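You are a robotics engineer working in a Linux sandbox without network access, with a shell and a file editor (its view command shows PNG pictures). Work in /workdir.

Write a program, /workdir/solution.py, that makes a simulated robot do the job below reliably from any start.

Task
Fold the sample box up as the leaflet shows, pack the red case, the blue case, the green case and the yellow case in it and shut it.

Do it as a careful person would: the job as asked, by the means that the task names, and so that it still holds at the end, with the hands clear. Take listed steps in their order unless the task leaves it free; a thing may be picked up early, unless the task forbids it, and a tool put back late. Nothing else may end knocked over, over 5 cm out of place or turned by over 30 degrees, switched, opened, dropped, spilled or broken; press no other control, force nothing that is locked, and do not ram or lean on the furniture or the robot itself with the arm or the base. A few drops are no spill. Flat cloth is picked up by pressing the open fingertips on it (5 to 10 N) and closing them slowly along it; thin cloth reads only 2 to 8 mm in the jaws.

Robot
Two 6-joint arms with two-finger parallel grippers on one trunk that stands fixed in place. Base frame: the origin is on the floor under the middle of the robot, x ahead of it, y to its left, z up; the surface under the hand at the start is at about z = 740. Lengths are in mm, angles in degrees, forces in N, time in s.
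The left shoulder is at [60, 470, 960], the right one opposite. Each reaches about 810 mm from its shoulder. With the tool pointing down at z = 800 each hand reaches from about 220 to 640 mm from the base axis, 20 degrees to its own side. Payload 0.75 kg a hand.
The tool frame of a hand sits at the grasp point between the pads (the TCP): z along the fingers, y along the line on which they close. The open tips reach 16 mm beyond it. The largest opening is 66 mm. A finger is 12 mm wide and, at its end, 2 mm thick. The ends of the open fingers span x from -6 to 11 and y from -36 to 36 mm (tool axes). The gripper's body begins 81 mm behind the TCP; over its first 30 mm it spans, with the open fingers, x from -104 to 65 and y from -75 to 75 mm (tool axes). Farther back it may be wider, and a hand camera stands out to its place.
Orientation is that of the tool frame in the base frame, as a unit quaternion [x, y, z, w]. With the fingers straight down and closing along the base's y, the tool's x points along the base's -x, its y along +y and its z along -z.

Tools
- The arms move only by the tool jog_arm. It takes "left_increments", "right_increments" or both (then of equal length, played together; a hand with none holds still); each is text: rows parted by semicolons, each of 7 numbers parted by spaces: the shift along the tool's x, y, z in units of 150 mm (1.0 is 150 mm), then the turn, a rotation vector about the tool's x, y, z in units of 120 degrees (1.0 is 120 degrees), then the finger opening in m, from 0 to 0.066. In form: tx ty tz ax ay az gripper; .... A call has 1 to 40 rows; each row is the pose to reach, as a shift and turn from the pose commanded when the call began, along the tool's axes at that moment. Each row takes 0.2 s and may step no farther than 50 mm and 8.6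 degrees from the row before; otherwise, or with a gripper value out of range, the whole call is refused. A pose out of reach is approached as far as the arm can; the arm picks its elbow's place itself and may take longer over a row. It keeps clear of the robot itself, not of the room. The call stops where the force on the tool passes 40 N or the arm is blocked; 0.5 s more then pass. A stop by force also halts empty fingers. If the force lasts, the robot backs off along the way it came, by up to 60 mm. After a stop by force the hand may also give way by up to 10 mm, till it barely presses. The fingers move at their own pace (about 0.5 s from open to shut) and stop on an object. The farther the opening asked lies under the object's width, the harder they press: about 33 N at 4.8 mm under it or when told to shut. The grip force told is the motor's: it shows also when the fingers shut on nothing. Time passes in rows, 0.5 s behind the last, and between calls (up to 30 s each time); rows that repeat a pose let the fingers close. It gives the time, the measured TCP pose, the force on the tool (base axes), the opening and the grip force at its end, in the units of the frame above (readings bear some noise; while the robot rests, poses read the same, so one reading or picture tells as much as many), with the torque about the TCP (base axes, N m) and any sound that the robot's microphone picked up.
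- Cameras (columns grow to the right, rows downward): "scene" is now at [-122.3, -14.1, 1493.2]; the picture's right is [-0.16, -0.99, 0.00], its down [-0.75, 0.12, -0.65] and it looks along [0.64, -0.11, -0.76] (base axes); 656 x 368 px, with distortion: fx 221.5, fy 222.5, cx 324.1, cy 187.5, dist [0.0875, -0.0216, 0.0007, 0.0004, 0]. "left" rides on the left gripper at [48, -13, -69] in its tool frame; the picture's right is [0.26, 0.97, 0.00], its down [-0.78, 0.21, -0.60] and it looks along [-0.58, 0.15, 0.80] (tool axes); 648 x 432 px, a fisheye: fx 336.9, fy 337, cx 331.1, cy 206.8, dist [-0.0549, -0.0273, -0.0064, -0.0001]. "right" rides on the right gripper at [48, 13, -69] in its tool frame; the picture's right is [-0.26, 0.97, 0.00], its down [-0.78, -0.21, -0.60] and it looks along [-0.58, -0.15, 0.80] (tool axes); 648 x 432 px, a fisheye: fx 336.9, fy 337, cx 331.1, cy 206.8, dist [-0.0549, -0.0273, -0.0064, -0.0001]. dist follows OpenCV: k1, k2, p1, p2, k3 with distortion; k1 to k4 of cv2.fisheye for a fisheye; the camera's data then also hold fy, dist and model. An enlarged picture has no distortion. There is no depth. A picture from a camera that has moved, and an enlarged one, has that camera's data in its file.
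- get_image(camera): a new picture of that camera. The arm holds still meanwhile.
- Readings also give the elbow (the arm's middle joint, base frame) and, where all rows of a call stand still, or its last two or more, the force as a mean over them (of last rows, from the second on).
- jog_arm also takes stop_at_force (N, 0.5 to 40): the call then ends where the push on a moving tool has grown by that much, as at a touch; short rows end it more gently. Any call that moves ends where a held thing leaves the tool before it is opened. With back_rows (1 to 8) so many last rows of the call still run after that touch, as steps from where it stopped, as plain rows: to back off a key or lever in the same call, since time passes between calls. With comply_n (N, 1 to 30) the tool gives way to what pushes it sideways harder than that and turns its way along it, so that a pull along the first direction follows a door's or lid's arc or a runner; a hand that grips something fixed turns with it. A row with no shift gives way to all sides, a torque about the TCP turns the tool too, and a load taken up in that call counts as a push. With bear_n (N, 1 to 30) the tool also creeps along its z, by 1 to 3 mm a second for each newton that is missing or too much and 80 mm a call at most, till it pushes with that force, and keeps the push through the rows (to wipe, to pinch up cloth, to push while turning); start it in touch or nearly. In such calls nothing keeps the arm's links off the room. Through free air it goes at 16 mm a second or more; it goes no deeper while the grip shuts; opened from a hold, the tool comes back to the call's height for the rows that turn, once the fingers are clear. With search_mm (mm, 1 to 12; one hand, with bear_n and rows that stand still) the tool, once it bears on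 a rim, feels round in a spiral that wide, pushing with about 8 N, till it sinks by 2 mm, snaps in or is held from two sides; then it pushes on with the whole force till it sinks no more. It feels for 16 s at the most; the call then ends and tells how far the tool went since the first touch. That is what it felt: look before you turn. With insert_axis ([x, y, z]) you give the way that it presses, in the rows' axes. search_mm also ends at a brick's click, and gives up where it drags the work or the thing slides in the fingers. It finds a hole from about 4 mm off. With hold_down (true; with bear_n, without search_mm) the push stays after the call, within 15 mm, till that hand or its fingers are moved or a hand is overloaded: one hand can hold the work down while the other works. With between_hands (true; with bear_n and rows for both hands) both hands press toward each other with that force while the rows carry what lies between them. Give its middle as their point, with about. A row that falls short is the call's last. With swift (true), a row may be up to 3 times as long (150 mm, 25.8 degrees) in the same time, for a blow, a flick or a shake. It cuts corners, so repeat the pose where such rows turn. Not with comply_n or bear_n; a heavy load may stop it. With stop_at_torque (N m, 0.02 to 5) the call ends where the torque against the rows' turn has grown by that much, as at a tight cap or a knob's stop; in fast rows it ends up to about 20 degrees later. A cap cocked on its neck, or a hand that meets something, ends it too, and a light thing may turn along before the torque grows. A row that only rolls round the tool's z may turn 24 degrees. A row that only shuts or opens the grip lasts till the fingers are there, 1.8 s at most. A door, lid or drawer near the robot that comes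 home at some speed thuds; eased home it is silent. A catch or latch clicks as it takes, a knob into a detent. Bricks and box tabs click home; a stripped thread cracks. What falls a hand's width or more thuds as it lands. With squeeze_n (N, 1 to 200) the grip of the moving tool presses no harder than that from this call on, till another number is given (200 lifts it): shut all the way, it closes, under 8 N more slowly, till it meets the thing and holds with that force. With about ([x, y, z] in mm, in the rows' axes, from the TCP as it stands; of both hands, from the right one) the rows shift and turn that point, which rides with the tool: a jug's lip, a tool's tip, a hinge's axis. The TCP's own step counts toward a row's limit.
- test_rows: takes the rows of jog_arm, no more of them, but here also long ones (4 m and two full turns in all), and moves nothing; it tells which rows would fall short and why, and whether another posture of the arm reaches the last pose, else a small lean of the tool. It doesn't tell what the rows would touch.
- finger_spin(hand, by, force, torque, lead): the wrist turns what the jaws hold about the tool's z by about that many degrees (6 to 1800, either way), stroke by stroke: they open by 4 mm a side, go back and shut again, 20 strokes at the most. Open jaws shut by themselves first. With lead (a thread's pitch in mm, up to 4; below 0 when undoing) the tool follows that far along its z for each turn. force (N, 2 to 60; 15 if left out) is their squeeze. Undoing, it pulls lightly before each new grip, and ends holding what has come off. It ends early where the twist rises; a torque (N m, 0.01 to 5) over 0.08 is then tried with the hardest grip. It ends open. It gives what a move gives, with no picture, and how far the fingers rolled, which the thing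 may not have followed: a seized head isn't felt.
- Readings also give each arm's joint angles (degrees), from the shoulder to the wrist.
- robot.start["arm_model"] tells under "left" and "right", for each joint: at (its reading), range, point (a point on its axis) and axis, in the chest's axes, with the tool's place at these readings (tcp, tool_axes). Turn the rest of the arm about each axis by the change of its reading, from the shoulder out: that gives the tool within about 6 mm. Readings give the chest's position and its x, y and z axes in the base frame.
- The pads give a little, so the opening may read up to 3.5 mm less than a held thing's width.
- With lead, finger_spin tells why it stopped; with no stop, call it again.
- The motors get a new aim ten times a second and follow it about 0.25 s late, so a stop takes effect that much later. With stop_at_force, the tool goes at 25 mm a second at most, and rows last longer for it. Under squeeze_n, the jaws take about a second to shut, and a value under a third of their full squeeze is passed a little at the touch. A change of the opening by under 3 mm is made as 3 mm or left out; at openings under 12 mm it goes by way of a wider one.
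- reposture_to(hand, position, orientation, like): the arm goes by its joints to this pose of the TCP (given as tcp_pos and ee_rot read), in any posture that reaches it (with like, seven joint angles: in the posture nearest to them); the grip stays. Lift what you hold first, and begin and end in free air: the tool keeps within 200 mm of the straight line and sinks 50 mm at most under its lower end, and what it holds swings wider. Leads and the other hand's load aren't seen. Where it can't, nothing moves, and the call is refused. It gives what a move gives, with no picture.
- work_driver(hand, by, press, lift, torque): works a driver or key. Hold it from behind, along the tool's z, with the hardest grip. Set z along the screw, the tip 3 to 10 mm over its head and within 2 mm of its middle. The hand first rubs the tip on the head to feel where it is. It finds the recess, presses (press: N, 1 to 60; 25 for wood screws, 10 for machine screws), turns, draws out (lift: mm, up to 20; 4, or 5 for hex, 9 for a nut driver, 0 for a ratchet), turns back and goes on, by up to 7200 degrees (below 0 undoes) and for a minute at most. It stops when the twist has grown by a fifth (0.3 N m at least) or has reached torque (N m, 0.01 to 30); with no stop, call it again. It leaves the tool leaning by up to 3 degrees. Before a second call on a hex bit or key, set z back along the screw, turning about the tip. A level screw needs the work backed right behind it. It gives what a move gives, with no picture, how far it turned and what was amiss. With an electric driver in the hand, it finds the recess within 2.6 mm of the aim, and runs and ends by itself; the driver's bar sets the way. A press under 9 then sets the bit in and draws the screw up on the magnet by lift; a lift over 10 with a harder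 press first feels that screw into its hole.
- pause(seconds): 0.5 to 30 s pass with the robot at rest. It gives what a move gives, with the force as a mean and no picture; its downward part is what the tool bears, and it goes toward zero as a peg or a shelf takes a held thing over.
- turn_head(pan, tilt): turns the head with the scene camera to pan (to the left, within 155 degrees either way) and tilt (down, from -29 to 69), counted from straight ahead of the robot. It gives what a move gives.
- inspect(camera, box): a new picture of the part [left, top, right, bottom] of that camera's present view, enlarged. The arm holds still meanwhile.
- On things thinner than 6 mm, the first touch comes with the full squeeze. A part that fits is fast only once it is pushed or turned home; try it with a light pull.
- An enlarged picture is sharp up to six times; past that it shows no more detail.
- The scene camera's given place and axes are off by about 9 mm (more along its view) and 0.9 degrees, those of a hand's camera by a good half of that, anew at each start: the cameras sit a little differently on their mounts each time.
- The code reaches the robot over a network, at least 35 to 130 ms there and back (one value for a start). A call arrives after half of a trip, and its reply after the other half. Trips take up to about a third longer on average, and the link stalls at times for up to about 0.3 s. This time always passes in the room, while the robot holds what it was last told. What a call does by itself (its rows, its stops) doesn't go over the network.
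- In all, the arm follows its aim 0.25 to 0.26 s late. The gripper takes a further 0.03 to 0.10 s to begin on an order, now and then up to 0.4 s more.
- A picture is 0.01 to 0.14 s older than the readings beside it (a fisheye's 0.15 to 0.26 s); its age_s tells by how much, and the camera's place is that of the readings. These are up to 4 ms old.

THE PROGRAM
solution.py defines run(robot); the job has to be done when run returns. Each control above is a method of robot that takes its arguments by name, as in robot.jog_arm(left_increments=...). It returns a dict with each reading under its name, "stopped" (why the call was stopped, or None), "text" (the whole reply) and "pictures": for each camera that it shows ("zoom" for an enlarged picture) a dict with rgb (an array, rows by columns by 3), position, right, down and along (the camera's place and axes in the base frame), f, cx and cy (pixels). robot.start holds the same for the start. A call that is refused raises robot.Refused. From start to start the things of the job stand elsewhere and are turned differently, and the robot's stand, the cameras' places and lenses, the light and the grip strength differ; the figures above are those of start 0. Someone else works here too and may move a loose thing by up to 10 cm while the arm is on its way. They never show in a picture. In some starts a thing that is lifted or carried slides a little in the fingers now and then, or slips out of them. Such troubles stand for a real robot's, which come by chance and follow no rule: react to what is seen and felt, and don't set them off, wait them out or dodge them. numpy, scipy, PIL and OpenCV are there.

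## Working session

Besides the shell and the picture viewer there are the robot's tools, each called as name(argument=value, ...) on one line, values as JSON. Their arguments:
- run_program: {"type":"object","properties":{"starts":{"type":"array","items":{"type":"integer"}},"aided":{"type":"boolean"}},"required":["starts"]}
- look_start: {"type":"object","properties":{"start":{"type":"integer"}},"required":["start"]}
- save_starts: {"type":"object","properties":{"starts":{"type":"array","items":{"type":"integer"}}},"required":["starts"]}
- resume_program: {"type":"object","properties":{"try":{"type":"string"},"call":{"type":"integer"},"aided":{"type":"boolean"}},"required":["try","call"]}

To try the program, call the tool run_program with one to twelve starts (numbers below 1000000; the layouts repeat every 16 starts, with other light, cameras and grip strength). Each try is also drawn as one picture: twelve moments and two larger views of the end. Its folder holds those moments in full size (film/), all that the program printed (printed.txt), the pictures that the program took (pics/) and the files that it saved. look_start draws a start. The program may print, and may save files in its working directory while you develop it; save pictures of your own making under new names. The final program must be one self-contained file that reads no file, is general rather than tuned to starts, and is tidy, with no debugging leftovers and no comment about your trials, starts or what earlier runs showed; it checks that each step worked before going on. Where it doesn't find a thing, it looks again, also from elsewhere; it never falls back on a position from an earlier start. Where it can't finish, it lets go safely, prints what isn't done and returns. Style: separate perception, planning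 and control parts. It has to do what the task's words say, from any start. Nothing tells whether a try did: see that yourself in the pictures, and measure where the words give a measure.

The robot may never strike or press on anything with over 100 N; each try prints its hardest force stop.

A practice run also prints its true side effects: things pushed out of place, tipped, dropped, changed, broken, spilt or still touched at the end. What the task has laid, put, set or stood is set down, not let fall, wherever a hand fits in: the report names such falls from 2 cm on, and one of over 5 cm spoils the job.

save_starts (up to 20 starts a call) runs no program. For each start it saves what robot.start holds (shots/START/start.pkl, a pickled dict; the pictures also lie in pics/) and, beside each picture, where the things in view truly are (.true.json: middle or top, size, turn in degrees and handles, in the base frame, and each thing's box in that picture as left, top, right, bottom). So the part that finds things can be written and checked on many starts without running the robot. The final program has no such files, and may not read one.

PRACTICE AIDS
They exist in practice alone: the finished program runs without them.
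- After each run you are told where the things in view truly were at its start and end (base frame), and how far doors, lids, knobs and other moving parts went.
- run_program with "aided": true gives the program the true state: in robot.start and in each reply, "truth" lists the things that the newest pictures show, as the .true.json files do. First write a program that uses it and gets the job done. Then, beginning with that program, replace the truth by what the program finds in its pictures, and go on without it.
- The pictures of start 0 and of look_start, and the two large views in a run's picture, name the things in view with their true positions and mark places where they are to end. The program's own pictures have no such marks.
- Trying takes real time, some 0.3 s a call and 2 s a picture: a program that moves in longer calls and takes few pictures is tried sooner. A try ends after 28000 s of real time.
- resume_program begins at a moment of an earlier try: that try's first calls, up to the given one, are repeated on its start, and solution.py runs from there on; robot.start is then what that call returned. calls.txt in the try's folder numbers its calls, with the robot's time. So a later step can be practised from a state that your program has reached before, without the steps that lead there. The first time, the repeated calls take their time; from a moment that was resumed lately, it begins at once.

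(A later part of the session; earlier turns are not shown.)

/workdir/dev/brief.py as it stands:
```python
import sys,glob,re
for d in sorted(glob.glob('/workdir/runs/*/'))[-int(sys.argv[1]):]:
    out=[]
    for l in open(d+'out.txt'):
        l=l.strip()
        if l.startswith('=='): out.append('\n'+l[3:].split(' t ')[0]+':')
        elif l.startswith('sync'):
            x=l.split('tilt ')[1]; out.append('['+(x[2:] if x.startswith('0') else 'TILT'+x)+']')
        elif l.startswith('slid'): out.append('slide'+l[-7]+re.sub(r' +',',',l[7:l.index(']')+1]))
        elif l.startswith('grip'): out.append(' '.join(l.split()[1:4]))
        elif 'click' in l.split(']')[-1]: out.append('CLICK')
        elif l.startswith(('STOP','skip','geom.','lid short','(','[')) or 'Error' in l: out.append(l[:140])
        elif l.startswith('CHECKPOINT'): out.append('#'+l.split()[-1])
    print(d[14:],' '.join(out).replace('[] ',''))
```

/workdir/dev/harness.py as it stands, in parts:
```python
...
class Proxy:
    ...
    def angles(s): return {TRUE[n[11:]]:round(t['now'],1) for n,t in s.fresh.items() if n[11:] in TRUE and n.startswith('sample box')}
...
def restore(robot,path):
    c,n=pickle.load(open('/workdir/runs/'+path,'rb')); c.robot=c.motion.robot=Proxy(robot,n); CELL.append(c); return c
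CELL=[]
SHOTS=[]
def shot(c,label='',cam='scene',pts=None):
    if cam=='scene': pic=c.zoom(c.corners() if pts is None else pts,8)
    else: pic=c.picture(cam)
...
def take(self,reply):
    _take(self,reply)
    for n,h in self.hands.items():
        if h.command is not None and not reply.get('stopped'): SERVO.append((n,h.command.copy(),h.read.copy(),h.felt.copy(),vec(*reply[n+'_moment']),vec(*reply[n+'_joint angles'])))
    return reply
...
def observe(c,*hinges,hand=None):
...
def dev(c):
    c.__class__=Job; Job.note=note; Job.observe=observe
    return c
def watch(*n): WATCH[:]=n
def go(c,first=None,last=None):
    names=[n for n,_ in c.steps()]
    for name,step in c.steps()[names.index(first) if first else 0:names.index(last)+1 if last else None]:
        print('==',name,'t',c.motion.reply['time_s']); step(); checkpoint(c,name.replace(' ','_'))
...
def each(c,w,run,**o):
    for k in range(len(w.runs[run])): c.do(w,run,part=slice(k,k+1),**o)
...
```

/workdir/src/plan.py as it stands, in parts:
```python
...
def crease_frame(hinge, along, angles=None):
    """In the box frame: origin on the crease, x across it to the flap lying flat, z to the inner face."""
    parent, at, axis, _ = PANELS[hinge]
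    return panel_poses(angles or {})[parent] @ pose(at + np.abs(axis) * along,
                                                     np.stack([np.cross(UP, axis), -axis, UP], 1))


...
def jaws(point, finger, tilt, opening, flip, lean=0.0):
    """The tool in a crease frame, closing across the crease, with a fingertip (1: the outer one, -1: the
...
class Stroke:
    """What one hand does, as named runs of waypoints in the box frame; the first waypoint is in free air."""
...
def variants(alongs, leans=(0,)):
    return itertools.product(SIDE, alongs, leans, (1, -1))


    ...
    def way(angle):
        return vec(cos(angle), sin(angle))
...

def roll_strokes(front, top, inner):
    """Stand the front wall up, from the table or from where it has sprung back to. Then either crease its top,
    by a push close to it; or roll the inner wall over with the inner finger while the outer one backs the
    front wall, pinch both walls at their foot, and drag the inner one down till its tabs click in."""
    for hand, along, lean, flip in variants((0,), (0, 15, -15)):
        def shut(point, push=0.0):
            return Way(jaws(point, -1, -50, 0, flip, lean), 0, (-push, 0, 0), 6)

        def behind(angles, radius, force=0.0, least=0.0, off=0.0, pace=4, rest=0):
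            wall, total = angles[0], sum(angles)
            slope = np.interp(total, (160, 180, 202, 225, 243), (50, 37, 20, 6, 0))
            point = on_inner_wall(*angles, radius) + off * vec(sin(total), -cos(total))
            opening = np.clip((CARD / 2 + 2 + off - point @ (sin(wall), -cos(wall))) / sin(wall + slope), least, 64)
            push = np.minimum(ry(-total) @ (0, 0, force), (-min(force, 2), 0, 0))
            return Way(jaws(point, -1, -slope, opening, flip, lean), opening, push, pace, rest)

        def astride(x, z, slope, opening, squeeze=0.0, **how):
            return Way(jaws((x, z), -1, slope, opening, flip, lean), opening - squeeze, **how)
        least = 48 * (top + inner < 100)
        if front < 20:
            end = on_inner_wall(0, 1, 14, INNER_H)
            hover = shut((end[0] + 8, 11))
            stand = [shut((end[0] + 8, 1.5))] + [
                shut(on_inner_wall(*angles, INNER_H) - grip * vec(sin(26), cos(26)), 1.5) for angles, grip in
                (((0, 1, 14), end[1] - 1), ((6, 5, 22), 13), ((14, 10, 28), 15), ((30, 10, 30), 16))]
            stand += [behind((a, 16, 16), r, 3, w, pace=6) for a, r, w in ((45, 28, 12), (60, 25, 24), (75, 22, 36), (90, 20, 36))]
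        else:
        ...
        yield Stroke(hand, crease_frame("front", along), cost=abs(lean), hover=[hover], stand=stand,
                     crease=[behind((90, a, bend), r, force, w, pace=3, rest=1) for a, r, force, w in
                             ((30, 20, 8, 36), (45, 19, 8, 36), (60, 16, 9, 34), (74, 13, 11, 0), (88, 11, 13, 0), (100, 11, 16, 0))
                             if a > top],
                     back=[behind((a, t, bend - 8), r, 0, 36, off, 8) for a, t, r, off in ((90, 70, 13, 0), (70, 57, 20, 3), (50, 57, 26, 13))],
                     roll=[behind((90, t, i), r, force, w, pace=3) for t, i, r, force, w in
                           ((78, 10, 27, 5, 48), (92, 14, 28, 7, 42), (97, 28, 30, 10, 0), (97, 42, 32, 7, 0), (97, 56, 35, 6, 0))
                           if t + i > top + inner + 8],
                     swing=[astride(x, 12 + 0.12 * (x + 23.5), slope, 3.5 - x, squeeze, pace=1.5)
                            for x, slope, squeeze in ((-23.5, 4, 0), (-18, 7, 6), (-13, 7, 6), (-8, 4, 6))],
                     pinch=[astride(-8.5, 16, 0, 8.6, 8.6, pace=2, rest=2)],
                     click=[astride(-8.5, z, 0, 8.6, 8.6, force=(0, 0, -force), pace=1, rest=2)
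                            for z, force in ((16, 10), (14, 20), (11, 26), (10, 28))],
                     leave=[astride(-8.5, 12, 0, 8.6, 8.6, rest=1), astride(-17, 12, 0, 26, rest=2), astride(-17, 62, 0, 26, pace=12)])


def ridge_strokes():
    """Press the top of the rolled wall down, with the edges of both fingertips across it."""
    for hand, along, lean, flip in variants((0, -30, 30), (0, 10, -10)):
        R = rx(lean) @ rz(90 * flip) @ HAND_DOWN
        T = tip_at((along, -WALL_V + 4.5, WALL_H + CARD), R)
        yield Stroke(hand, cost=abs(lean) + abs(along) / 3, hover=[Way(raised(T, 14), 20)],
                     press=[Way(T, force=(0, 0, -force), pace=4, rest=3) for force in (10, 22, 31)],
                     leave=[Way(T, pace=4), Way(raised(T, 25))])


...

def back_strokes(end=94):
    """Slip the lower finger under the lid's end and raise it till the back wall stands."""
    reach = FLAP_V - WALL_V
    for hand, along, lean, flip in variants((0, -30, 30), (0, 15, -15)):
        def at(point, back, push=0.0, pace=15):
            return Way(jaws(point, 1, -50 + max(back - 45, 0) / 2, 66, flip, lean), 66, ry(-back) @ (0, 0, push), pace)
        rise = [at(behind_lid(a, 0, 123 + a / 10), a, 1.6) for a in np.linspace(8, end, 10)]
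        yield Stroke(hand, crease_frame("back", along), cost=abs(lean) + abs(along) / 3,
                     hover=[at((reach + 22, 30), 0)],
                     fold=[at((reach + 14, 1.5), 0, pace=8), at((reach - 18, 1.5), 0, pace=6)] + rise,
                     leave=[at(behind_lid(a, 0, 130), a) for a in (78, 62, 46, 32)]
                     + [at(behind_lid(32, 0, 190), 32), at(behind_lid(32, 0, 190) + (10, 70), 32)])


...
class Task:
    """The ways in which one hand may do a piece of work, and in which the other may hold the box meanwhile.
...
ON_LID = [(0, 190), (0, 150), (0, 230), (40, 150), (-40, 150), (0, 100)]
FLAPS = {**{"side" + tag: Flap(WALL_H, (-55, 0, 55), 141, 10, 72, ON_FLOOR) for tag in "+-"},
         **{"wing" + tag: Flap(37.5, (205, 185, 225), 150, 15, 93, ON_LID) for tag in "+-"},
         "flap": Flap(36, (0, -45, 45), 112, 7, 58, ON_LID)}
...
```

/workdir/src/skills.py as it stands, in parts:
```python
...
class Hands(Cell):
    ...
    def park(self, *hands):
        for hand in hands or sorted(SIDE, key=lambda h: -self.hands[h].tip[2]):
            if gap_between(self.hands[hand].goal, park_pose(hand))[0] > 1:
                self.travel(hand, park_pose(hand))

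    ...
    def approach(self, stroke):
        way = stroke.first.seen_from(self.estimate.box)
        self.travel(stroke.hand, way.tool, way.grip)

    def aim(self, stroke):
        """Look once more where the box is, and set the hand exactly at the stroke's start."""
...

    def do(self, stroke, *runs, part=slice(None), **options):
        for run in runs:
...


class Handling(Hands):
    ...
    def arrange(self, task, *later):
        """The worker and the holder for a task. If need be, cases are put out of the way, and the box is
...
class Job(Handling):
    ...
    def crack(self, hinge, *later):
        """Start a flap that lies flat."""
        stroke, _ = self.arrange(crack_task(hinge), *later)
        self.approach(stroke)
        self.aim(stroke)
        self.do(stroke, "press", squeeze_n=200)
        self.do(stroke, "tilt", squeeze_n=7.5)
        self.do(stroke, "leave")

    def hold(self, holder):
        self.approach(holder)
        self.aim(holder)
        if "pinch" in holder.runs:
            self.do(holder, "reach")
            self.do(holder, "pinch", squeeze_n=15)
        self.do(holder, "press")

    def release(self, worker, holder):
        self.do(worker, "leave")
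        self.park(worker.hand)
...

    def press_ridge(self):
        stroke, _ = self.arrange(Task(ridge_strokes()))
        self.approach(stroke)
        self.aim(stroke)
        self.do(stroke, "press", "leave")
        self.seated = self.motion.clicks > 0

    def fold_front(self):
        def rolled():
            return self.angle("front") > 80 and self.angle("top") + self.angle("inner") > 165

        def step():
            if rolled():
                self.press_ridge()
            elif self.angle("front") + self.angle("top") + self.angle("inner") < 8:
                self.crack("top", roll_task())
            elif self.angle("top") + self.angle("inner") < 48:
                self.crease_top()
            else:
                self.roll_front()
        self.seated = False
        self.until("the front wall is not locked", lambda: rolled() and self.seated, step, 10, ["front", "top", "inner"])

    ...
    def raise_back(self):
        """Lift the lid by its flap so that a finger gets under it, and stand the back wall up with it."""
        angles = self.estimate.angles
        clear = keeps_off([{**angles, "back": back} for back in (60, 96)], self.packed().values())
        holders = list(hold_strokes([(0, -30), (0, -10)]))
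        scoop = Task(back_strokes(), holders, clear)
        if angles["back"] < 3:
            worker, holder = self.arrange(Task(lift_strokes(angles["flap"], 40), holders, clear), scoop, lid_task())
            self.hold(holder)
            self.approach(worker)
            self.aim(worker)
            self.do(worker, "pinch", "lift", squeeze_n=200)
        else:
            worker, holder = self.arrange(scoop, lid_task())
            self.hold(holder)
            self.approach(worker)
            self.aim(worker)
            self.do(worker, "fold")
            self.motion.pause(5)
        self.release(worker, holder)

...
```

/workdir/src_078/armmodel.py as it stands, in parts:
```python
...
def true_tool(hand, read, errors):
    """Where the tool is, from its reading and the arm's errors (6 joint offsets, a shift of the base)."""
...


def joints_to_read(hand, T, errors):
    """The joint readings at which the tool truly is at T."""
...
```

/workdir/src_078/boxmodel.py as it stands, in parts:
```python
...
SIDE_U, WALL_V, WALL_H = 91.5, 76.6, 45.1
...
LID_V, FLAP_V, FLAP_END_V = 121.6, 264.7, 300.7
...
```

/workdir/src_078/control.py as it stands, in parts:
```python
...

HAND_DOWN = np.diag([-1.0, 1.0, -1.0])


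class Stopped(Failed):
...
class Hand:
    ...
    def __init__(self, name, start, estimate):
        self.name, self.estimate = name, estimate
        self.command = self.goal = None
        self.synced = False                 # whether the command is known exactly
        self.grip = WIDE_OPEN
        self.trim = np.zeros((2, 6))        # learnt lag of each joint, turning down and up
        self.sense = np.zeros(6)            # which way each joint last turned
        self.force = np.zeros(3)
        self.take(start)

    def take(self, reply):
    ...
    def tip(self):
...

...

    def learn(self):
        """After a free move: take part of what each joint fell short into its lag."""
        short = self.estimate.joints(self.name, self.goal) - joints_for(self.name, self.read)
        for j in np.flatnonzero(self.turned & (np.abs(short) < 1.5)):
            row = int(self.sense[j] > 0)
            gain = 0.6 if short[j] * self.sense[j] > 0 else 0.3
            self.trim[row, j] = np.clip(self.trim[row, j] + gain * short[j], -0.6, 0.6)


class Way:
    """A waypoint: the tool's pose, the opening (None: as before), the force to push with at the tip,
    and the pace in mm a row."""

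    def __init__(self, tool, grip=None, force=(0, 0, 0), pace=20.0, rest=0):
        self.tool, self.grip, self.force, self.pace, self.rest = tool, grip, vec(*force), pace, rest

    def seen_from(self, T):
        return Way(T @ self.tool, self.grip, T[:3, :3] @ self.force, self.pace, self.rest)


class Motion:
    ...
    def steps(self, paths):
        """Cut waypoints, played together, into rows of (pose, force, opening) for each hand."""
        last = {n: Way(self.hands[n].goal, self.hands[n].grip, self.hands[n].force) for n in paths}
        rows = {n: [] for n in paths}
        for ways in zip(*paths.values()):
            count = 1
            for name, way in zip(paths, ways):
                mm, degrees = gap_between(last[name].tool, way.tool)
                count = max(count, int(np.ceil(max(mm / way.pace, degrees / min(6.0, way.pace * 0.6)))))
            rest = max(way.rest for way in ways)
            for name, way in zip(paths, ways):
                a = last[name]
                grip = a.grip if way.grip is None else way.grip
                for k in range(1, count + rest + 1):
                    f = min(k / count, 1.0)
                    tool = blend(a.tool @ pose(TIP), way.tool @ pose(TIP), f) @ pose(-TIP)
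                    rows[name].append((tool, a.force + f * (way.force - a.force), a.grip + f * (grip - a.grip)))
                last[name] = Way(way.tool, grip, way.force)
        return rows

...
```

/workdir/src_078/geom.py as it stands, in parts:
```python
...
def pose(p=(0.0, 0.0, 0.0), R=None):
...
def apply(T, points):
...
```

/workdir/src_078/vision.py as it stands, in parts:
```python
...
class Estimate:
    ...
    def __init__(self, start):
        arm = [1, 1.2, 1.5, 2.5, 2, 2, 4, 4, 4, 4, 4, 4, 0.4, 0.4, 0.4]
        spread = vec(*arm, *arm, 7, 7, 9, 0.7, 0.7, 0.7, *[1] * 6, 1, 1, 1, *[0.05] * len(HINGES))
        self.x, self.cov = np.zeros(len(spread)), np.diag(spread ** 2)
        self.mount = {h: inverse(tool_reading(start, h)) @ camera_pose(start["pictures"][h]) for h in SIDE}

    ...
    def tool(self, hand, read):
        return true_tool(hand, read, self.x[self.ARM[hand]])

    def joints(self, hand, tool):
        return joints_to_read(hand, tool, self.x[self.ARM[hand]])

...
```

```bash
cd /workdir; python3 - <<'E'
s=open('src/control.py').read()
s=s.replace('''    """A waypoint: the tool's pose, the opening (None: as before), the force to push with at the tip,
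    and the pace in mm a row."""

    def __init__(self, tool, grip=None, force=(0, 0, 0), pace=20.0, rest=0):
        self.tool, self.grip, self.force, self.pace, self.rest = tool, grip, vec(*force), pace, rest

    def seen_from(self, T):
        return Way(T @ self.tool, self.grip, T[:3, :3] @ self.force, self.pace, self.rest)''','''    """A waypoint: the tool's pose, the opening (None: as before), the force to push with at the tip, the pace
    in mm a row, the rows to rest there, and whether the opening is asked for at once instead of bit by bit."""

    def __init__(self, tool, grip=None, force=(0, 0, 0), pace=20.0, rest=0, snap=False):
        self.tool, self.grip, self.force, self.pace, self.rest, self.snap = tool, grip, vec(*force), pace, rest, snap

    def seen_from(self, T):
        return Way(T @ self.tool, self.grip, T[:3, :3] @ self.force, self.pace, self.rest, self.snap)''')
s=s.replace("a.grip + f * (grip - a.grip)))","a.grip + max(f, way.snap) * (grip - a.grip)))")
s=s.replace('''    def learn(self):''','''    def feel_table(self):
        """While the tip presses on flat card: learn by how much its height is off."""
        miss = self.tip[2] - apply(self.goal, TIP)[2] + PRESSED_IN
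        if abs(miss) < (2.5 if self.touches else 7):
            self.touches += 1
            self.estimate.lift[self.name] -= miss * max(1 / self.touches, 0.4)

    def learn(self):''')
s=s.replace('''        self.force = np.zeros(3)
        self.take(start)''','''        self.force = np.zeros(3)
        self.touches = 0
        self.take(start)''')
s=s.replace('''HAND_DOWN = np.diag([-1.0, 1.0, -1.0])
''','''HAND_DOWN = np.diag([-1.0, 1.0, -1.0])
PRESSED_IN = 0.6                # how much lower a fingertip reads when it presses hard
''')
open('src/control.py','w').write(s)

s=open('src/vision.py').read()
s=s.replace('''        self.mount = {h:''','''        self.lift = dict.fromkeys(SIDE, 0.0)        # how much higher than seen the fingers are, by touch
        self.mount = {h:''')
s=s.replace("        return true_tool(hand, read, self.x[self.ARM[hand]])","        return pose(self.lift[hand] * UP) @ true_tool(hand, read, self.x[self.ARM[hand]])")
s=s.replace("        return joints_to_read(hand, tool, self.x[self.ARM[hand]])","        return joints_to_read(hand, pose(-self.lift[hand] * UP) @ tool, self.x[self.ARM[hand]])")
open('src/vision.py','w').write(s)

s=open('src/plan.py').read()
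s=s.replace('''def roll_strokes(front, top, inner):
    """Stand the front wall up, from the table or from where it has sprung back to. Then either crease its top,
    by a push close to it; or roll the inner wall over with the inner finger while the outer one backs the
    front wall, pinch both walls at their foot, and drag the inner one down till its tabs click in."""
''','''def locking_runs(flip, lean):
    """Pinch the front wall and the inner wall at their foot, ease the grip, and drag the inner wall down so
    that its tabs find their slots."""
    def at(z, grip, down=0.0, **how):
        return Way(jaws((-4.2, z), 0, 0, 0, flip, lean), grip, (0, 0, -down), **how)
    return dict(pinch=[at(16, 0, pace=1.5, rest=3, snap=True)],
                click=[at(16, 0, 12, pace=1, rest=1), at(16, 7.8, 12, rest=3, snap=True), at(12, 7.8, 20, pace=1, rest=2),
                       at(9, 7.8, 22, pace=1, rest=2)],
                leave=[at(9, 7.8, 4, rest=1), at(10, 28, rest=2), at(62, 28, pace=12)])


def pinch_strokes():
    for hand, along, lean, flip in variants((0,), (0, 15, -15)):
        runs = locking_runs(flip, lean)
        yield Stroke(hand, crease_frame("front", along), cost=abs(lean), hover=runs["leave"][-1:],
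                     reach=[Way(runs["pinch"][0].tool, 28, pace=10)], **runs)


def roll_strokes(front, top, inner):
    """Stand the front wall up, from the table or from where it has sprung back to. Then either crease its top,
    by a push close to it, or roll the inner wall over with the inner finger while the outer one backs the
    front wall."""
''')
a=s.index("                     swing=[astride"); b=s.index("def ridge_strokes")
s=s[:a]+'''                     swing=[Way(jaws((x, 12 + 0.12 * (x + 23.5)), -1, slope, 3.5 - x, flip, lean), 3.5 - x - squeeze, pace=1.5)
                            for x, slope, squeeze in ((-23.5, 4, 0), (-18, 7, 6), (-13, 7, 6))],
                     **locking_runs(flip, lean))


'''+s[b:]
a=s.index("\n        def astride"); b=s.index("        least = 48")
s=s[:a]+s[b:]
s=s.replace('''def back_strokes(end=94):
    """Slip the lower finger under the lid's end and raise it till the back wall stands."""
    reach = FLAP_V - WALL_V
''','''def back_strokes(start, end=94):
    """Slip the lower finger under the lid's end and raise it till the back wall stands."""
    reach = FLAP_V - WALL_V
    low = 0.38 * (reach * sin(start) - 3)
''')
s=s.replace("for a in np.linspace(8, end, 10)]","for a in np.linspace(start + 4, end, 10)]")
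s=s.replace("hover=[at((reach + 22, 30), 0)],","hover=[at((reach + 22, low + 26), 0)],")
s=s.replace("fold=[at((reach + 14, 1.5), 0, pace=8), at((reach - 18, 1.5), 0, pace=6)] + rise,","fold=[at((reach + 14, low), 0, pace=8), at((reach - 14, low), 0, pace=6)] + rise,")
s=s.replace("150, 15, 93, ON_LID)","153, 16, 90.5, ON_LID)")
open('src/plan.py','w').write(s)

s=open('src/skills.py').read()
s=s.replace('''        self.do(stroke, "press", squeeze_n=200)
        self.do(stroke, "tilt"''','''        self.do(stroke, "press", squeeze_n=200)
        self.hands[stroke.hand].feel_table()
        self.do(stroke, "tilt"''')
s=s.replace('''        if "pinch" in holder.runs:
            self.do(holder, "reach")
            self.do(holder, "pinch", squeeze_n=15)
        self.do(holder, "press")
''','''        if "pinch" in holder.runs:
            self.do(holder, "reach")
            self.do(holder, "pinch", squeeze_n=15)
        self.do(holder, "press")
        if apply(holder.runs["press"][-1].tool, TIP)[2] < 10 and "pinch" not in holder.runs:
            self.hands[holder.hand].feel_table()
''')
s=s.replace('''        scoop = Task(back_strokes(), holders, clear)
        if angles["back"] < 3:''','''        scoop = Task(back_strokes(max(angles["back"], 4)), holders, clear)
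        if angles["back"] < 3.5:''')
s=s.replace('''    def press_ridge(self):''','''    def pinch_front(self):
        stroke, _ = self.arrange(Task(pinch_strokes()))
        self.approach(stroke)
        self.aim(stroke)
        self.do(stroke, "reach", "pinch", "click", "leave", squeeze_n=200)

    def press_ridge(self):''')
s=s.replace('''            if rolled():
                self.press_ridge()
''','''            if rolled():
                if self.pressed:
                    self.pinch_front()
                self.press_ridge()
                self.pressed = True
''')
s=s.replace("        self.seated = False\n","        self.seated = self.pressed = False\n")
open('src/skills.py','w').write(s)
s=open('dev/harness.py').read()
s=s.replace("CELL.append(c); return c\nCELL","CELL.append(c)\n    c.estimate.__dict__.setdefault('lift',dict.fromkeys(SIDE,0.0))\n    for h in c.hands.values(): h.__dict__.setdefault('touches',0)\n    return c\nCELL")
open('dev/harness.py','w').write(s)
E
grep -n "CHECK" runs/086_start[56]/out.txt | tail -22
cat > solution.py <<'E'
import sys; sys.path.insert(0,'/workdir/dev')
from harness import *
@guarded
def run(robot):
    c=dev(restore(robot,'086_start5/cp_end.pkl'))
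    watch('front','top','inner')
    s,_=c.arrange(Task(pinch_strokes())); c.approach(s); c.aim(s); c.do(s,'reach','pinch',squeeze_n=200); each(c,s,'click'); c.do(s,'leave'); c.press_ridge(); c.park(); watch(); c.observe('front')
    go(c,'red')
E
```

```text
runs/086_start5/out.txt:52:CHECKPOINT side- call 197
runs/086_start5/out.txt:66:CHECKPOINT back_ear+ call 268
runs/086_start5/out.txt:73:CHECKPOINT back_ear- call 293
runs/086_start5/out.txt:80:CHECKPOINT front_ear+ call 314
runs/086_start5/out.txt:87:CHECKPOINT front_ear- call 335
runs/086_start5/out.txt:156:CHECKPOINT end call 529
runs/086_start6/out.txt:12:CHECKPOINT survey call 29
runs/086_start6/out.txt:32:CHECKPOINT side+ call 119
runs/086_start6/out.txt:44:CHECKPOINT side- call 160
runs/086_start6/out.txt:55:CHECKPOINT back_ear+ call 208
runs/086_start6/out.txt:62:CHECKPOINT back_ear- call 228
runs/086_start6/out.txt:69:CHECKPOINT front_ear+ call 250
runs/086_start6/out.txt:76:CHECKPOINT front_ear- call 271
runs/086_start6/out.txt:105:CHECKPOINT front call 356
runs/086_start6/out.txt:111:CHECKPOINT red call 374
runs/086_start6/out.txt:117:CHECKPOINT blue call 390
runs/086_start6/out.txt:123:CHECKPOINT green call 408
runs/086_start6/out.txt:129:CHECKPOINT yellow call 424
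runs/086_start6/out.txt:149:CHECKPOINT wing- call 501
runs/086_start6/out.txt:173:CHECKPOINT wing+ call 586
runs/086_start6/out.txt:185:CHECKPOINT flap call 626
runs/086_start6/out.txt:230:CHECKPOINT end call 790
```

resume_program(try="086_start5", call=529, aided=true)

```text
start 5: the program ran to its end; ended at 946 s after 40 calls; force stops 0; side effects: flat box front is still touched; flat box inner is still touched; picture: runs/087_start5/film.png
truly, at the start (base frame, mm): sample box middle [351.0, -157.0, 741.0], turned 32.0 degrees; red case middle [304.0, -405.0, 749.0], turned 62.0 degrees; sample box inside top [350.0, -155.0, 743.0], turned 32.0 degrees; blue case middle [624.0, -335.0, 749.0], turned 89.0 degrees; green case middle [291.0, 227.0, 749.0], turned -54.0 degrees; yellow case middle [491.0, 348.0, 749.0], turned -16.0 degrees; sample box inner wall middle [431.0, -284.0, 741.0], turned to 0.0 degrees (shut 90.0, open 0.0); sample box wall top middle [417.0, -263.0, 741.0], turned to -0.0 degrees (shut 90.0, open 0.0); sample box front wall middle [404.0, -241.0, 741.0], turned to -0.0 degrees (shut 90.0, open 0.0); sample box left front ear middle [308.0, -303.0, 741.0], turned to -0.0 degrees (shut 90.0, open 0.0); sample box right front ear middle [502.0, -183.0, 741.0], turned to -0.0 degrees (shut 90.0, open 0.0); sample box right lid wing middle [336.0, 65.0, 741.0], turned to 0.0 degrees (shut 90.0, open 0.0); sample box lid middle [249.0, 7.0, 741.0], turned to -0.0 degrees (shut 90.0, open 0.0); sample box lid flap middle [202.0, 83.0, 741.0], turned to 0.0 degrees (shut 90.0, open 0.0); sample box right back ear middle [396.0, -13.0, 741.0], turned to 0.0 degrees (shut 90.0, open 0.0); sample box back wall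 middle [299.0, -72.0, 741.0], turned to -0.0 degrees (shut 90.0, open 0.0)
truly, at the end (base frame, mm): sample box middle [320.0, -470.0, 908.0], turned -149.0 degrees; red case middle [304.0, -405.0, 749.0], turned 62.0 degrees; sample box inside top [321.0, -472.0, 908.0], turned -149.0 degrees; blue case middle [614.0, -508.0, 749.0], turned 137.0 degrees; green case middle [381.0, 395.0, 749.0], turned 0.0 degrees; yellow case middle [491.0, 348.0, 749.0], turned -16.0 degrees; sample box wall top middle [301.0, -438.0, 989.0], turned to 66.1 degrees (shut 90.0, open 0.0); sample box front wall middle [294.0, -425.0, 971.0], turned to 86.0 degrees (shut 90.0, open 0.0); sample box inner wall middle [304.0, -443.0, 967.0], turned to 75.8 degrees (shut 90.0, open 0.0); sample box left front ear middle [351.0, -397.0, 969.0], turned to 89.2 degrees (shut 90.0, open 0.0); sample box left side middle [406.0, -434.0, 926.0], turned to 88.2 degrees (shut 90.0, open 0.0); sample box right side middle [247.0, -528.0, 927.0], turned to 88.2 degrees (shut 90.0, open 0.0); sample box left back ear middle [415.0, -499.0, 885.0], turned to 88.7 degrees (shut 90.0, open 0.0); sample box right back ear middle [300.0, -568.0, 885.0], turned to 87.2 degrees (shut 90.0, open 0.0); sample box back wall middle [361.0, -540.0, 852.0], turned to 0.7 degrees (shut 90.0, open 0.0); sample box lid middle [401.0, -608.0, 800.0], turned to 0.7 degrees (shut 90.0, open 0.0)
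truly, parts that move: sample box inner wall turns from 90 (shut) to 0 (open) degrees: 0 at the start, -0.2 to 112 on the way, 75.8 at the end; sample box wall top turns from 90 (shut) to 0 (open) degrees: -0 at the start, -0 to 98 on the way, 66.1 at the end; sample box front wall turns from 90 (shut) to 0 (open) degrees: -0 at the start, -0.2 to 90.5 on the way, 86 at the end; sample box left front ear turns from 90 (shut) to 0 (open) degrees: -0 at the start, -4.7 to 138.9 on the way, 89.2 at the end; sample box right front ear turns from 90 (shut) to 0 (open) degrees: -0 at the start, -10.7 to 138.9 on the way, 89.2 at the end; sample box right lid wing turns from 90 (shut) to 0 (open) degrees: 0 at the start, 0 to 0.5 on the way, 0.4 at the end; sample box lid turns from 90 (shut) to 0 (open) degrees: -0 at the start, -0.3 to 0.7 on the way, 0.7 at the end; sample box lid flap turns from 90 (shut) to 0 (open) degrees: 0 at the start, 0 to 0.4 on the way, 0.3 at the end
```

```bash
cd /workdir; head -12 runs/087*/out.txt | cut -c1-170; python3 dev/brief.py 1
```

```text
   r reach tip [-3.8 -0.4 16.2] off [ 0.4 -0.4  0.2] F [-0.8 -0.5  0.3] w 29.1 0.0  [89.4, 70.6, 104.8, [347.0, -65.0]]
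   r pinch tip [-3.7  0.3 16.2] off [0.5 0.3 0.2] F [ 1.2 -2.3  0.9] w 8.1 33.1  [90.0, 70.3, 109.8, [347.0, -66.0]]
   r click tip [-3.9  0.6 15.7] off [ 0.3  0.6 -0.3] F [-0.2  1.3  7.8] w 8.1 33.0  [90.0, 70.3, 109.8, [348.0, -65.0]]
   r click tip [-3.9  0.6 15.7] off [ 0.3  0.6 -0.3] F [-0.5  0.3  0.6] w 8.1 33.5  [90.0, 70.3, 109.8, [348.0, -65.0]]
   r click tip [-4.1  1.  15.4] off [0.1 1.  3.4] F [ 0.9  0.5 22.9] w 8.1 32.9  [90.0, 70.4, 109.7, [348.0, -65.0]]
   r click tip [-4.2  1.1 15.3] off [-0.   1.1  6.3] F [ 2.9 -2.1 27. ] w 8.1 32.6  [90.0, 71.0, 109.2, [348.0, -65.0]]
   r leave tip [-6.  -0.1 61.3] off [-1.8 -0.1 -0.7] F [ 0.2 -0.5 -1.4] w 27.9 1.5  [86.6, 67.1, 79.2, [350.0, -75.0]]
   ( stopped in row 8 (right hand): the held thing left the tool; the commanded pose is now the measured one )
   r press tip [  4.4 -88.4  26.2] off [  4.4 -16.3 -21.7] F [-0.9  1.  -0.2] w 20.4 2.4  [87.8, 72.1, 84.8, [401.0, -186.0]]
   r leave tip [  2.9 -72.9  73.1] off [ 2.9 -0.8  0.2] F [-0.2 -1.1 -1.3] w 20.1 2.0  [87.4, 71.6, 81.5, [404.0, -175.0]]
sync [ 317. -465. -149.] tilt 35 front:86 top:66 inner:76 side+:88
== red t 945.6
087_start5/ ( stopped in row 8 (right hand): the held thing left the tool; the commanded pose is now the measured one ) [TILT35 front:86 top:66 inner:76 side+:88] 
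red: geom.Failed: no hand reaches the red case #569
```

```bash
cd /workdir; ls; wc -l src/*.py dev/harness.py; cat solution.py
```

```text
dev
geo0.py
geo1.py
m1.png
m2.png
pics
rect.png
runs
s.png
shots
solution.py
src
src_078
src_old
start0
true_poses.npy
    93 src/armmodel.py
   113 src/boxmodel.py
   215 src/control.py
   108 src/geom.py
   650 src/plan.py
   471 src/skills.py
   393 src/vision.py
    22 src/work.py
   129 dev/harness.py
  2194 total
import sys; sys.path.insert(0,'/workdir/dev')
from harness import *
@guarded
def run(robot):
    c=dev(restore(robot,'086_start5/cp_end.pkl'))
    watch('front','top','inner')
    s,_=c.arrange(Task(pinch_strokes())); c.approach(s); c.aim(s); c.do(s,'reach','pinch',squeeze_n=200); each(c,s,'click'); c.do(s,'leave'); c.press_ridge(); c.park(); watch(); c.observe('front')
    go(c,'red')
```

```bash
cd /workdir; cat src/geom.py src/armmodel.py src/boxmodel.py
```

```text
import functools
import itertools
import re

import cv2
import numpy as np
from scipy.ndimage import map_coordinates
from scipy.spatial import cKDTree
from scipy.spatial.transform import Rotation

# ======================================================================================
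# Geometry (mm, degrees; a pose is a 4 x 4 matrix)
# ======================================================================================

TABLE_Z = 740.0
UP = np.array([0.0, 0.0, 1.0])


class Failed(Exception):
    """A step of the job could not be done."""


def vec(*values):
    return np.array(values, float)


def unit(v):
    v = np.asarray(v, float)
    return v / (np.linalg.norm(v, axis=-1, keepdims=True) + 1e-12)


def sin(deg):
    return np.sin(np.radians(deg))


def cos(deg):
    return np.cos(np.radians(deg))


def heading(v):
    return float(np.degrees(np.arctan2(v[1], v[0])))


def wrap(deg, period=360.0):
    return (deg + period / 2) % period - period / 2


def pose(p=(0.0, 0.0, 0.0), R=None):
    T = np.eye(4)
    T[:3, 3] = p
    if R is not None:
        T[:3, :3] = R
    return T


def inverse(T):
    return pose(-T[:3, :3].T @ T[:3, 3], T[:3, :3].T)


def apply(T, points):
    return np.asarray(points, float) @ T[:3, :3].T + T[:3, 3]


def turn(rotation_vector):
    return cv2.Rodrigues(np.radians(np.asarray(rotation_vector, float)))[0]


def turn_of(R):
    return np.degrees(Rotation.from_matrix(R[:3, :3]).as_rotvec())


def rx(deg):
    c, s = cos(deg), sin(deg)
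    return np.array([[1, 0, 0], [0, c, -s], [0, s, c]])


def ry(deg):
    c, s = cos(deg), sin(deg)
    return np.array([[c, 0, s], [0, 1, 0], [-s, 0, c]])


def rz(deg):
    c, s = cos(deg), sin(deg)
    return np.array([[c, -s, 0], [s, c, 0], [0, 0, 1]])


def nudge(x):
    """The pose of a shift x[:3] and a rotation vector x[3:]."""
    return pose(x[:3], turn(x[3:6]))


def nudge_of(T):
    return np.r_[T[:3, 3], turn_of(T)]


def on_table(x, y, yaw):
    return pose((x, y, TABLE_Z), rz(yaw))


def blend(A, B, f):
    return pose(A[:3, 3] + f * (B[:3, 3] - A[:3, 3]),
                A[:3, :3] @ turn(f * turn_of(A[:3, :3].T @ B[:3, :3])))


def gap_between(A, B):
    """Distance and angle between two poses."""
    D = inverse(A) @ B
    return np.linalg.norm(D[:3, 3]), np.linalg.norm(turn_of(D))
from geom import *

# ======================================================================================
# Model of the arms
# ======================================================================================

SIDE = {"left": 1, "right": -1}
UPPER_ARM, FOREARM, WRIST_TO_TCP = np.hypot(60.0, 300.0), 300.0, 199.8
WRIST_TO_TOOL = np.array([[0.0, 0, 1], [0, 1, 0], [-1, 0, 0]])
JOINT_AXIS = (2, 1, 1, 0, 1, 0)
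JOINT_LOW = vec(-170, -100, 12, -150, 8, -170)
JOINT_HIGH = vec(170, 67, 170, 150, 122, 170)
LINK_MASSES = ((1, (20, 0, 210), 0.79), (2, (110, 0, 0), 0.32), (3, (50, 0, 0), 0.41),
               (4, (45, 0, 0), 0.12), (5, (5, 0, 0), 0.62))
JOINT_GIVE = vec(0.55, 0.175, 0.22, 0.5, 0.5, 2.0)       # degrees per N m

# The fingertip is a chisel: its edge runs along the tool's x, its middle is at TIP.
TIP = vec(3.55, 0.0, 16.0)
TIP_HALF_WIDTH = 5.15
WIDE_OPEN = 66.0


def shoulder(hand):
    return vec(60.0, 470.0 * SIDE[hand], 960.0)


def joint_frames(hand, q):
    frames = [pose(shoulder(hand), rz(q[0]))]
    for shift, R in (((0, 0, 0), ry(q[1])), ((60, 0, 300), ry(q[2] - 90)), ((200, 0, 0), rx(q[3])),
                     ((100, 0, 0), ry(q[4])), ((105, 0, 0), rx(q[5])),
                     ((WRIST_TO_TCP - 105, 0, 0), WRIST_TO_TOOL)):
        frames.append(frames[-1] @ pose(shift, R))
    return frames


def tool_at(hand, q):
    return joint_frames(hand, q)[-1]


def joints_for(hand, T):
    """Joint angles for a tool pose (or a stack of them), elbow up and wrist bent down."""
    x, y, z = T[..., :3, 0], T[..., :3, 1], T[..., :3, 2]
    w = T[..., :3, 3] - WRIST_TO_TCP * z - shoulder(hand)
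    d = np.linalg.norm(w, axis=-1)
    a, b = UPPER_ARM, FOREARM
    at_shoulder = np.arccos(np.clip((a * a + d * d - b * b) / (2 * a * d), -1, 1))
    at_wrist = np.arccos(np.clip((b * b + d * d - a * a) / (2 * b * d), -1, 1))
    rise, q1 = np.arcsin(w[..., 2] / d), np.arctan2(w[..., 1], w[..., 0])
    q2, pitch = np.arctan2(60.0, -300.0) - np.pi / 2 - rise - at_shoulder, at_wrist - rise
    c1, s1, cp, sp = np.cos(q1), np.sin(q1), np.cos(pitch), np.sin(pitch)

    def along_forearm(v):
        return (c1 * v[..., 0] + s1 * v[..., 1]) * cp - sp * v[..., 2]

    side, up = c1 * z[..., 1] - s1 * z[..., 0], (c1 * z[..., 0] + s1 * z[..., 1]) * sp + cp * z[..., 2]
    return np.degrees(np.stack([q1, q2, pitch + np.pi / 2 - q2, np.arctan2(side, -up),
                                np.arccos(np.clip(along_forearm(z), -1, 1)),
                                np.arctan2(along_forearm(y), -along_forearm(x))], -1))


def joint_margin(hand, T):
    """Degrees left to the nearest joint limit; negative where the pose is out of reach."""
    q = joints_for(hand, T)
    return np.minimum(q - JOINT_LOW, JOINT_HIGH - q).min(-1)


def joint_torques(frames, point, force, upto=5):
    """Torques (N m) that a force at a point has about the joints up to the given one."""
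    torques = np.zeros(6)
    for j in range(upto + 1):
        r, a = point - frames[j][:3, 3], frames[j][:3, JOINT_AXIS[j]]
        torques[j] = (a[0] * (r[1] * force[2] - r[2] * force[1]) + a[1] * (r[2] * force[0] - r[0] * force[2])
                      + a[2] * (r[0] * force[1] - r[1] * force[0])) / 1000
    return torques


def sag_and_friction(frames):
    """By how many degrees each joint hangs off its command, and the half width of its dead band."""
    g = sum(joint_torques(frames, apply(frames[k], at), (0, 0, -9.81 * m), k) for k, at, m in LINK_MASSES)
    sag = vec(0, 0.15, 0, 0, 0, 0) + vec(0, 0.135, 0.175, 0.5, 0.55, 0) * g
    band = vec(0.25, 0.15, 0.35, 0.18, 0.15, 0.3) + vec(0, 0.085, 0.025, 0, 0, 0) * np.abs(g)
    return sag, band


def true_tool(hand, read, errors):
    """Where the tool is, from its reading and the arm's errors (6 joint offsets, a shift of the base)."""
    q = joints_for(hand, read)
    return pose(errors[6:9]) @ tool_at(hand, q + errors[:6]) @ inverse(tool_at(hand, q)) @ read


def joints_to_read(hand, T, errors):
    """The joint readings at which the tool truly is at T."""
    return joints_for(hand, pose(-errors[6:9]) @ T) - errors[:6]
from armmodel import *

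# ======================================================================================
# Model of the box. Box frame: origin under the middle of the floor, u across the blank,
# v along it toward the lid, z up. "+" and "-" name the parts at positive and negative u.
# ======================================================================================

CARD = 2.8                      # thickness
SIDE_U, WALL_V, WALL_H = 91.5, 76.6, 45.1
EAR_V, WING_U = 73.3, 87.0
TOP_V, INNER_V, INNER_END_V = -121.6, -128.3, -170.4
INNER_H = INNER_V - INNER_END_V
LID_V, FLAP_V, FLAP_END_V = 121.6, 264.7, 300.7
SLOTS = [[(s * 33, -67.5), (s * 69, -67.5), (s * 69, -72), (s * 33, -72)] for s in (1, -1)]


def mirrored(half):
    return half + [(-u, v) for u, v in reversed(half)]


def make_panels():
    """name: (parent, a point of the hinge, its axis, outline), all as in the flat blank."""
    panels = {
        "floor": (None, (0, 0), (1, 0), mirrored([(SIDE_U, -WALL_V), (SIDE_U, WALL_V)])),
        "front": ("floor", (0, -WALL_V), (-1, 0), mirrored([(93, TOP_V), (93, -80), (SIDE_U, -WALL_V)])),
        "top": ("front", (0, TOP_V), (-1, 0), mirrored([(88.5, INNER_V), (88.5, TOP_V)])),
        "inner": ("top", (0, INNER_V), (-1, 0), mirrored(
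            [(33, INNER_END_V), (35, -173.4), (66, -173.4), (68, INNER_END_V), (86, INNER_END_V), (88.5, INNER_V)])),
        "back": ("floor", (0, WALL_V), (1, 0), mirrored([(92.5, WALL_V), (92.5, LID_V)])),
        "lid": ("back", (0, LID_V), (1, 0), mirrored([(88.5, LID_V), (88.5, FLAP_V)])),
        "flap": ("lid", (0, FLAP_V), (1, 0), mirrored([(83, FLAP_V), (71, FLAP_END_V)])),
    }
    for s, tag in ((1, "+"), (-1, "-")):
        def sided(points):
            return [(s * u, v) for u, v in points[::s]]
        panels["side" + tag] = ("floor", (s * SIDE_U, 0), (0, -s), sided(
            [(SIDE_U, -EAR_V), (136.6, -EAR_V), (136.6, EAR_V), (SIDE_U, EAR_V)]))
        panels["front ear" + tag] = ("side" + tag, (0, -EAR_V), (-1, 0), sided(
            [(95.3, -EAR_V), (95.3, -131), (125, -131), (134.5, -112), (134.5, -EAR_V)]))
        panels["back ear" + tag] = ("side" + tag, (0, EAR_V), (1, 0), sided(
            [(134.5, EAR_V), (134.5, 106), (125, 125), (95.3, 125), (95.3, EAR_V)]))
        panels["wing" + tag] = ("lid", (s * WING_U, 0), (0, -s), sided(
            [(88.5, 128), (96, 129.5), (103, 134), (110, 142), (118, 154), (124.5, 167), (124.5, 242), (88.5, 256.5)]))
    return {name: (parent, vec(*at, CARD / 2), vec(*axis, 0), np.array(outline, float))
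            for name, (parent, at, axis, outline) in panels.items()}


PANELS = make_panels()
HINGES = [name for name in PANELS if name != "floor"]


def panel_poses(angles):
    """For each panel, the pose that takes its points of the flat blank to their folded places."""
    poses = {"floor": np.eye(4)}
    for name in HINGES:
        parent, at, axis, _ = PANELS[name]
        R = turn(axis * angles.get(name, 0.0))
        poses[name] = poses[parent] @ pose(at - R @ at, R)
    return poses


def inside_polygon(outline, points):
    """Which of the points (.., 2) lie within the outline."""
    x, y = points[..., 0], points[..., 1]
    inside = np.zeros(x.shape, bool)
    for (ax, ay), (bx, by) in zip(outline, np.roll(outline, -1, 0)):
        if ay != by:
            inside ^= ((ay > y) != (by > y)) & (x < ax + (y - ay) * (bx - ax) / (by - ay))
    return inside


def make_rim(step=4.0):
    """Points along the cut edges: their panel's number, place, outward normal, and their edge's number."""
    rim = []
    edge = 0
    for number, (name, (_, _, _, outline)) in enumerate(PANELS.items()):
        for loop in [outline] + ([np.array(s, float) for s in SLOTS] if name == "floor" else []):
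            for a, b in zip(loop, np.roll(loop, -1, 0)):
                length = np.linalg.norm(b - a)
                if length < 6:
                    continue
                edge += 1
                t = (b - a) / length
                n = vec(t[1], -t[0])
                if inside_polygon(loop, (a + b) / 2 + 0.3 * n) == (loop is outline):
                    n = -n
                for d in np.linspace(2, length - 2, max(2, int(length / step))):
                    p = a + d * t
                    joined = loop is outline and any(inside_polygon(o[3], p + 1.8 * n) for o in PANELS.values())
                    rim.append((number, *p, *n, edge, joined))
    rim = np.array(rim)
    return rim[:, 0].astype(int), rim[:, 1:3], rim[:, 3:5], rim[:, 5].astype(int), rim[:, 6] > 0


RIM_PANEL, RIM_AT, RIM_NORMAL, RIM_EDGE, RIM_IS_CREASE = make_rim()


def fold_points(poses, panel, points):
    stack = np.array([poses[name] for name in PANELS])[panel]
    return np.einsum("nij,nj->ni", stack[:, :3, :3], points) + stack[:, :3, 3]


def rim_points(angles):
    """Points on the edges of all panels, in the box frame."""
    return fold_points(panel_poses(angles), RIM_PANEL, np.c_[RIM_AT, np.full(len(RIM_AT), CARD / 2)])


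def distance_to_block(points, low, high):
    return np.linalg.norm(np.maximum(np.maximum(low - points, points - high), 0), axis=-1)


CASE_WIDTH, CASE_HEIGHT = 41.0, 18.0
CASE_SPOTS = {"red": (38, -25), "blue": (-38, -25), "green": (38, 28), "yellow": (-38, 28)}
```

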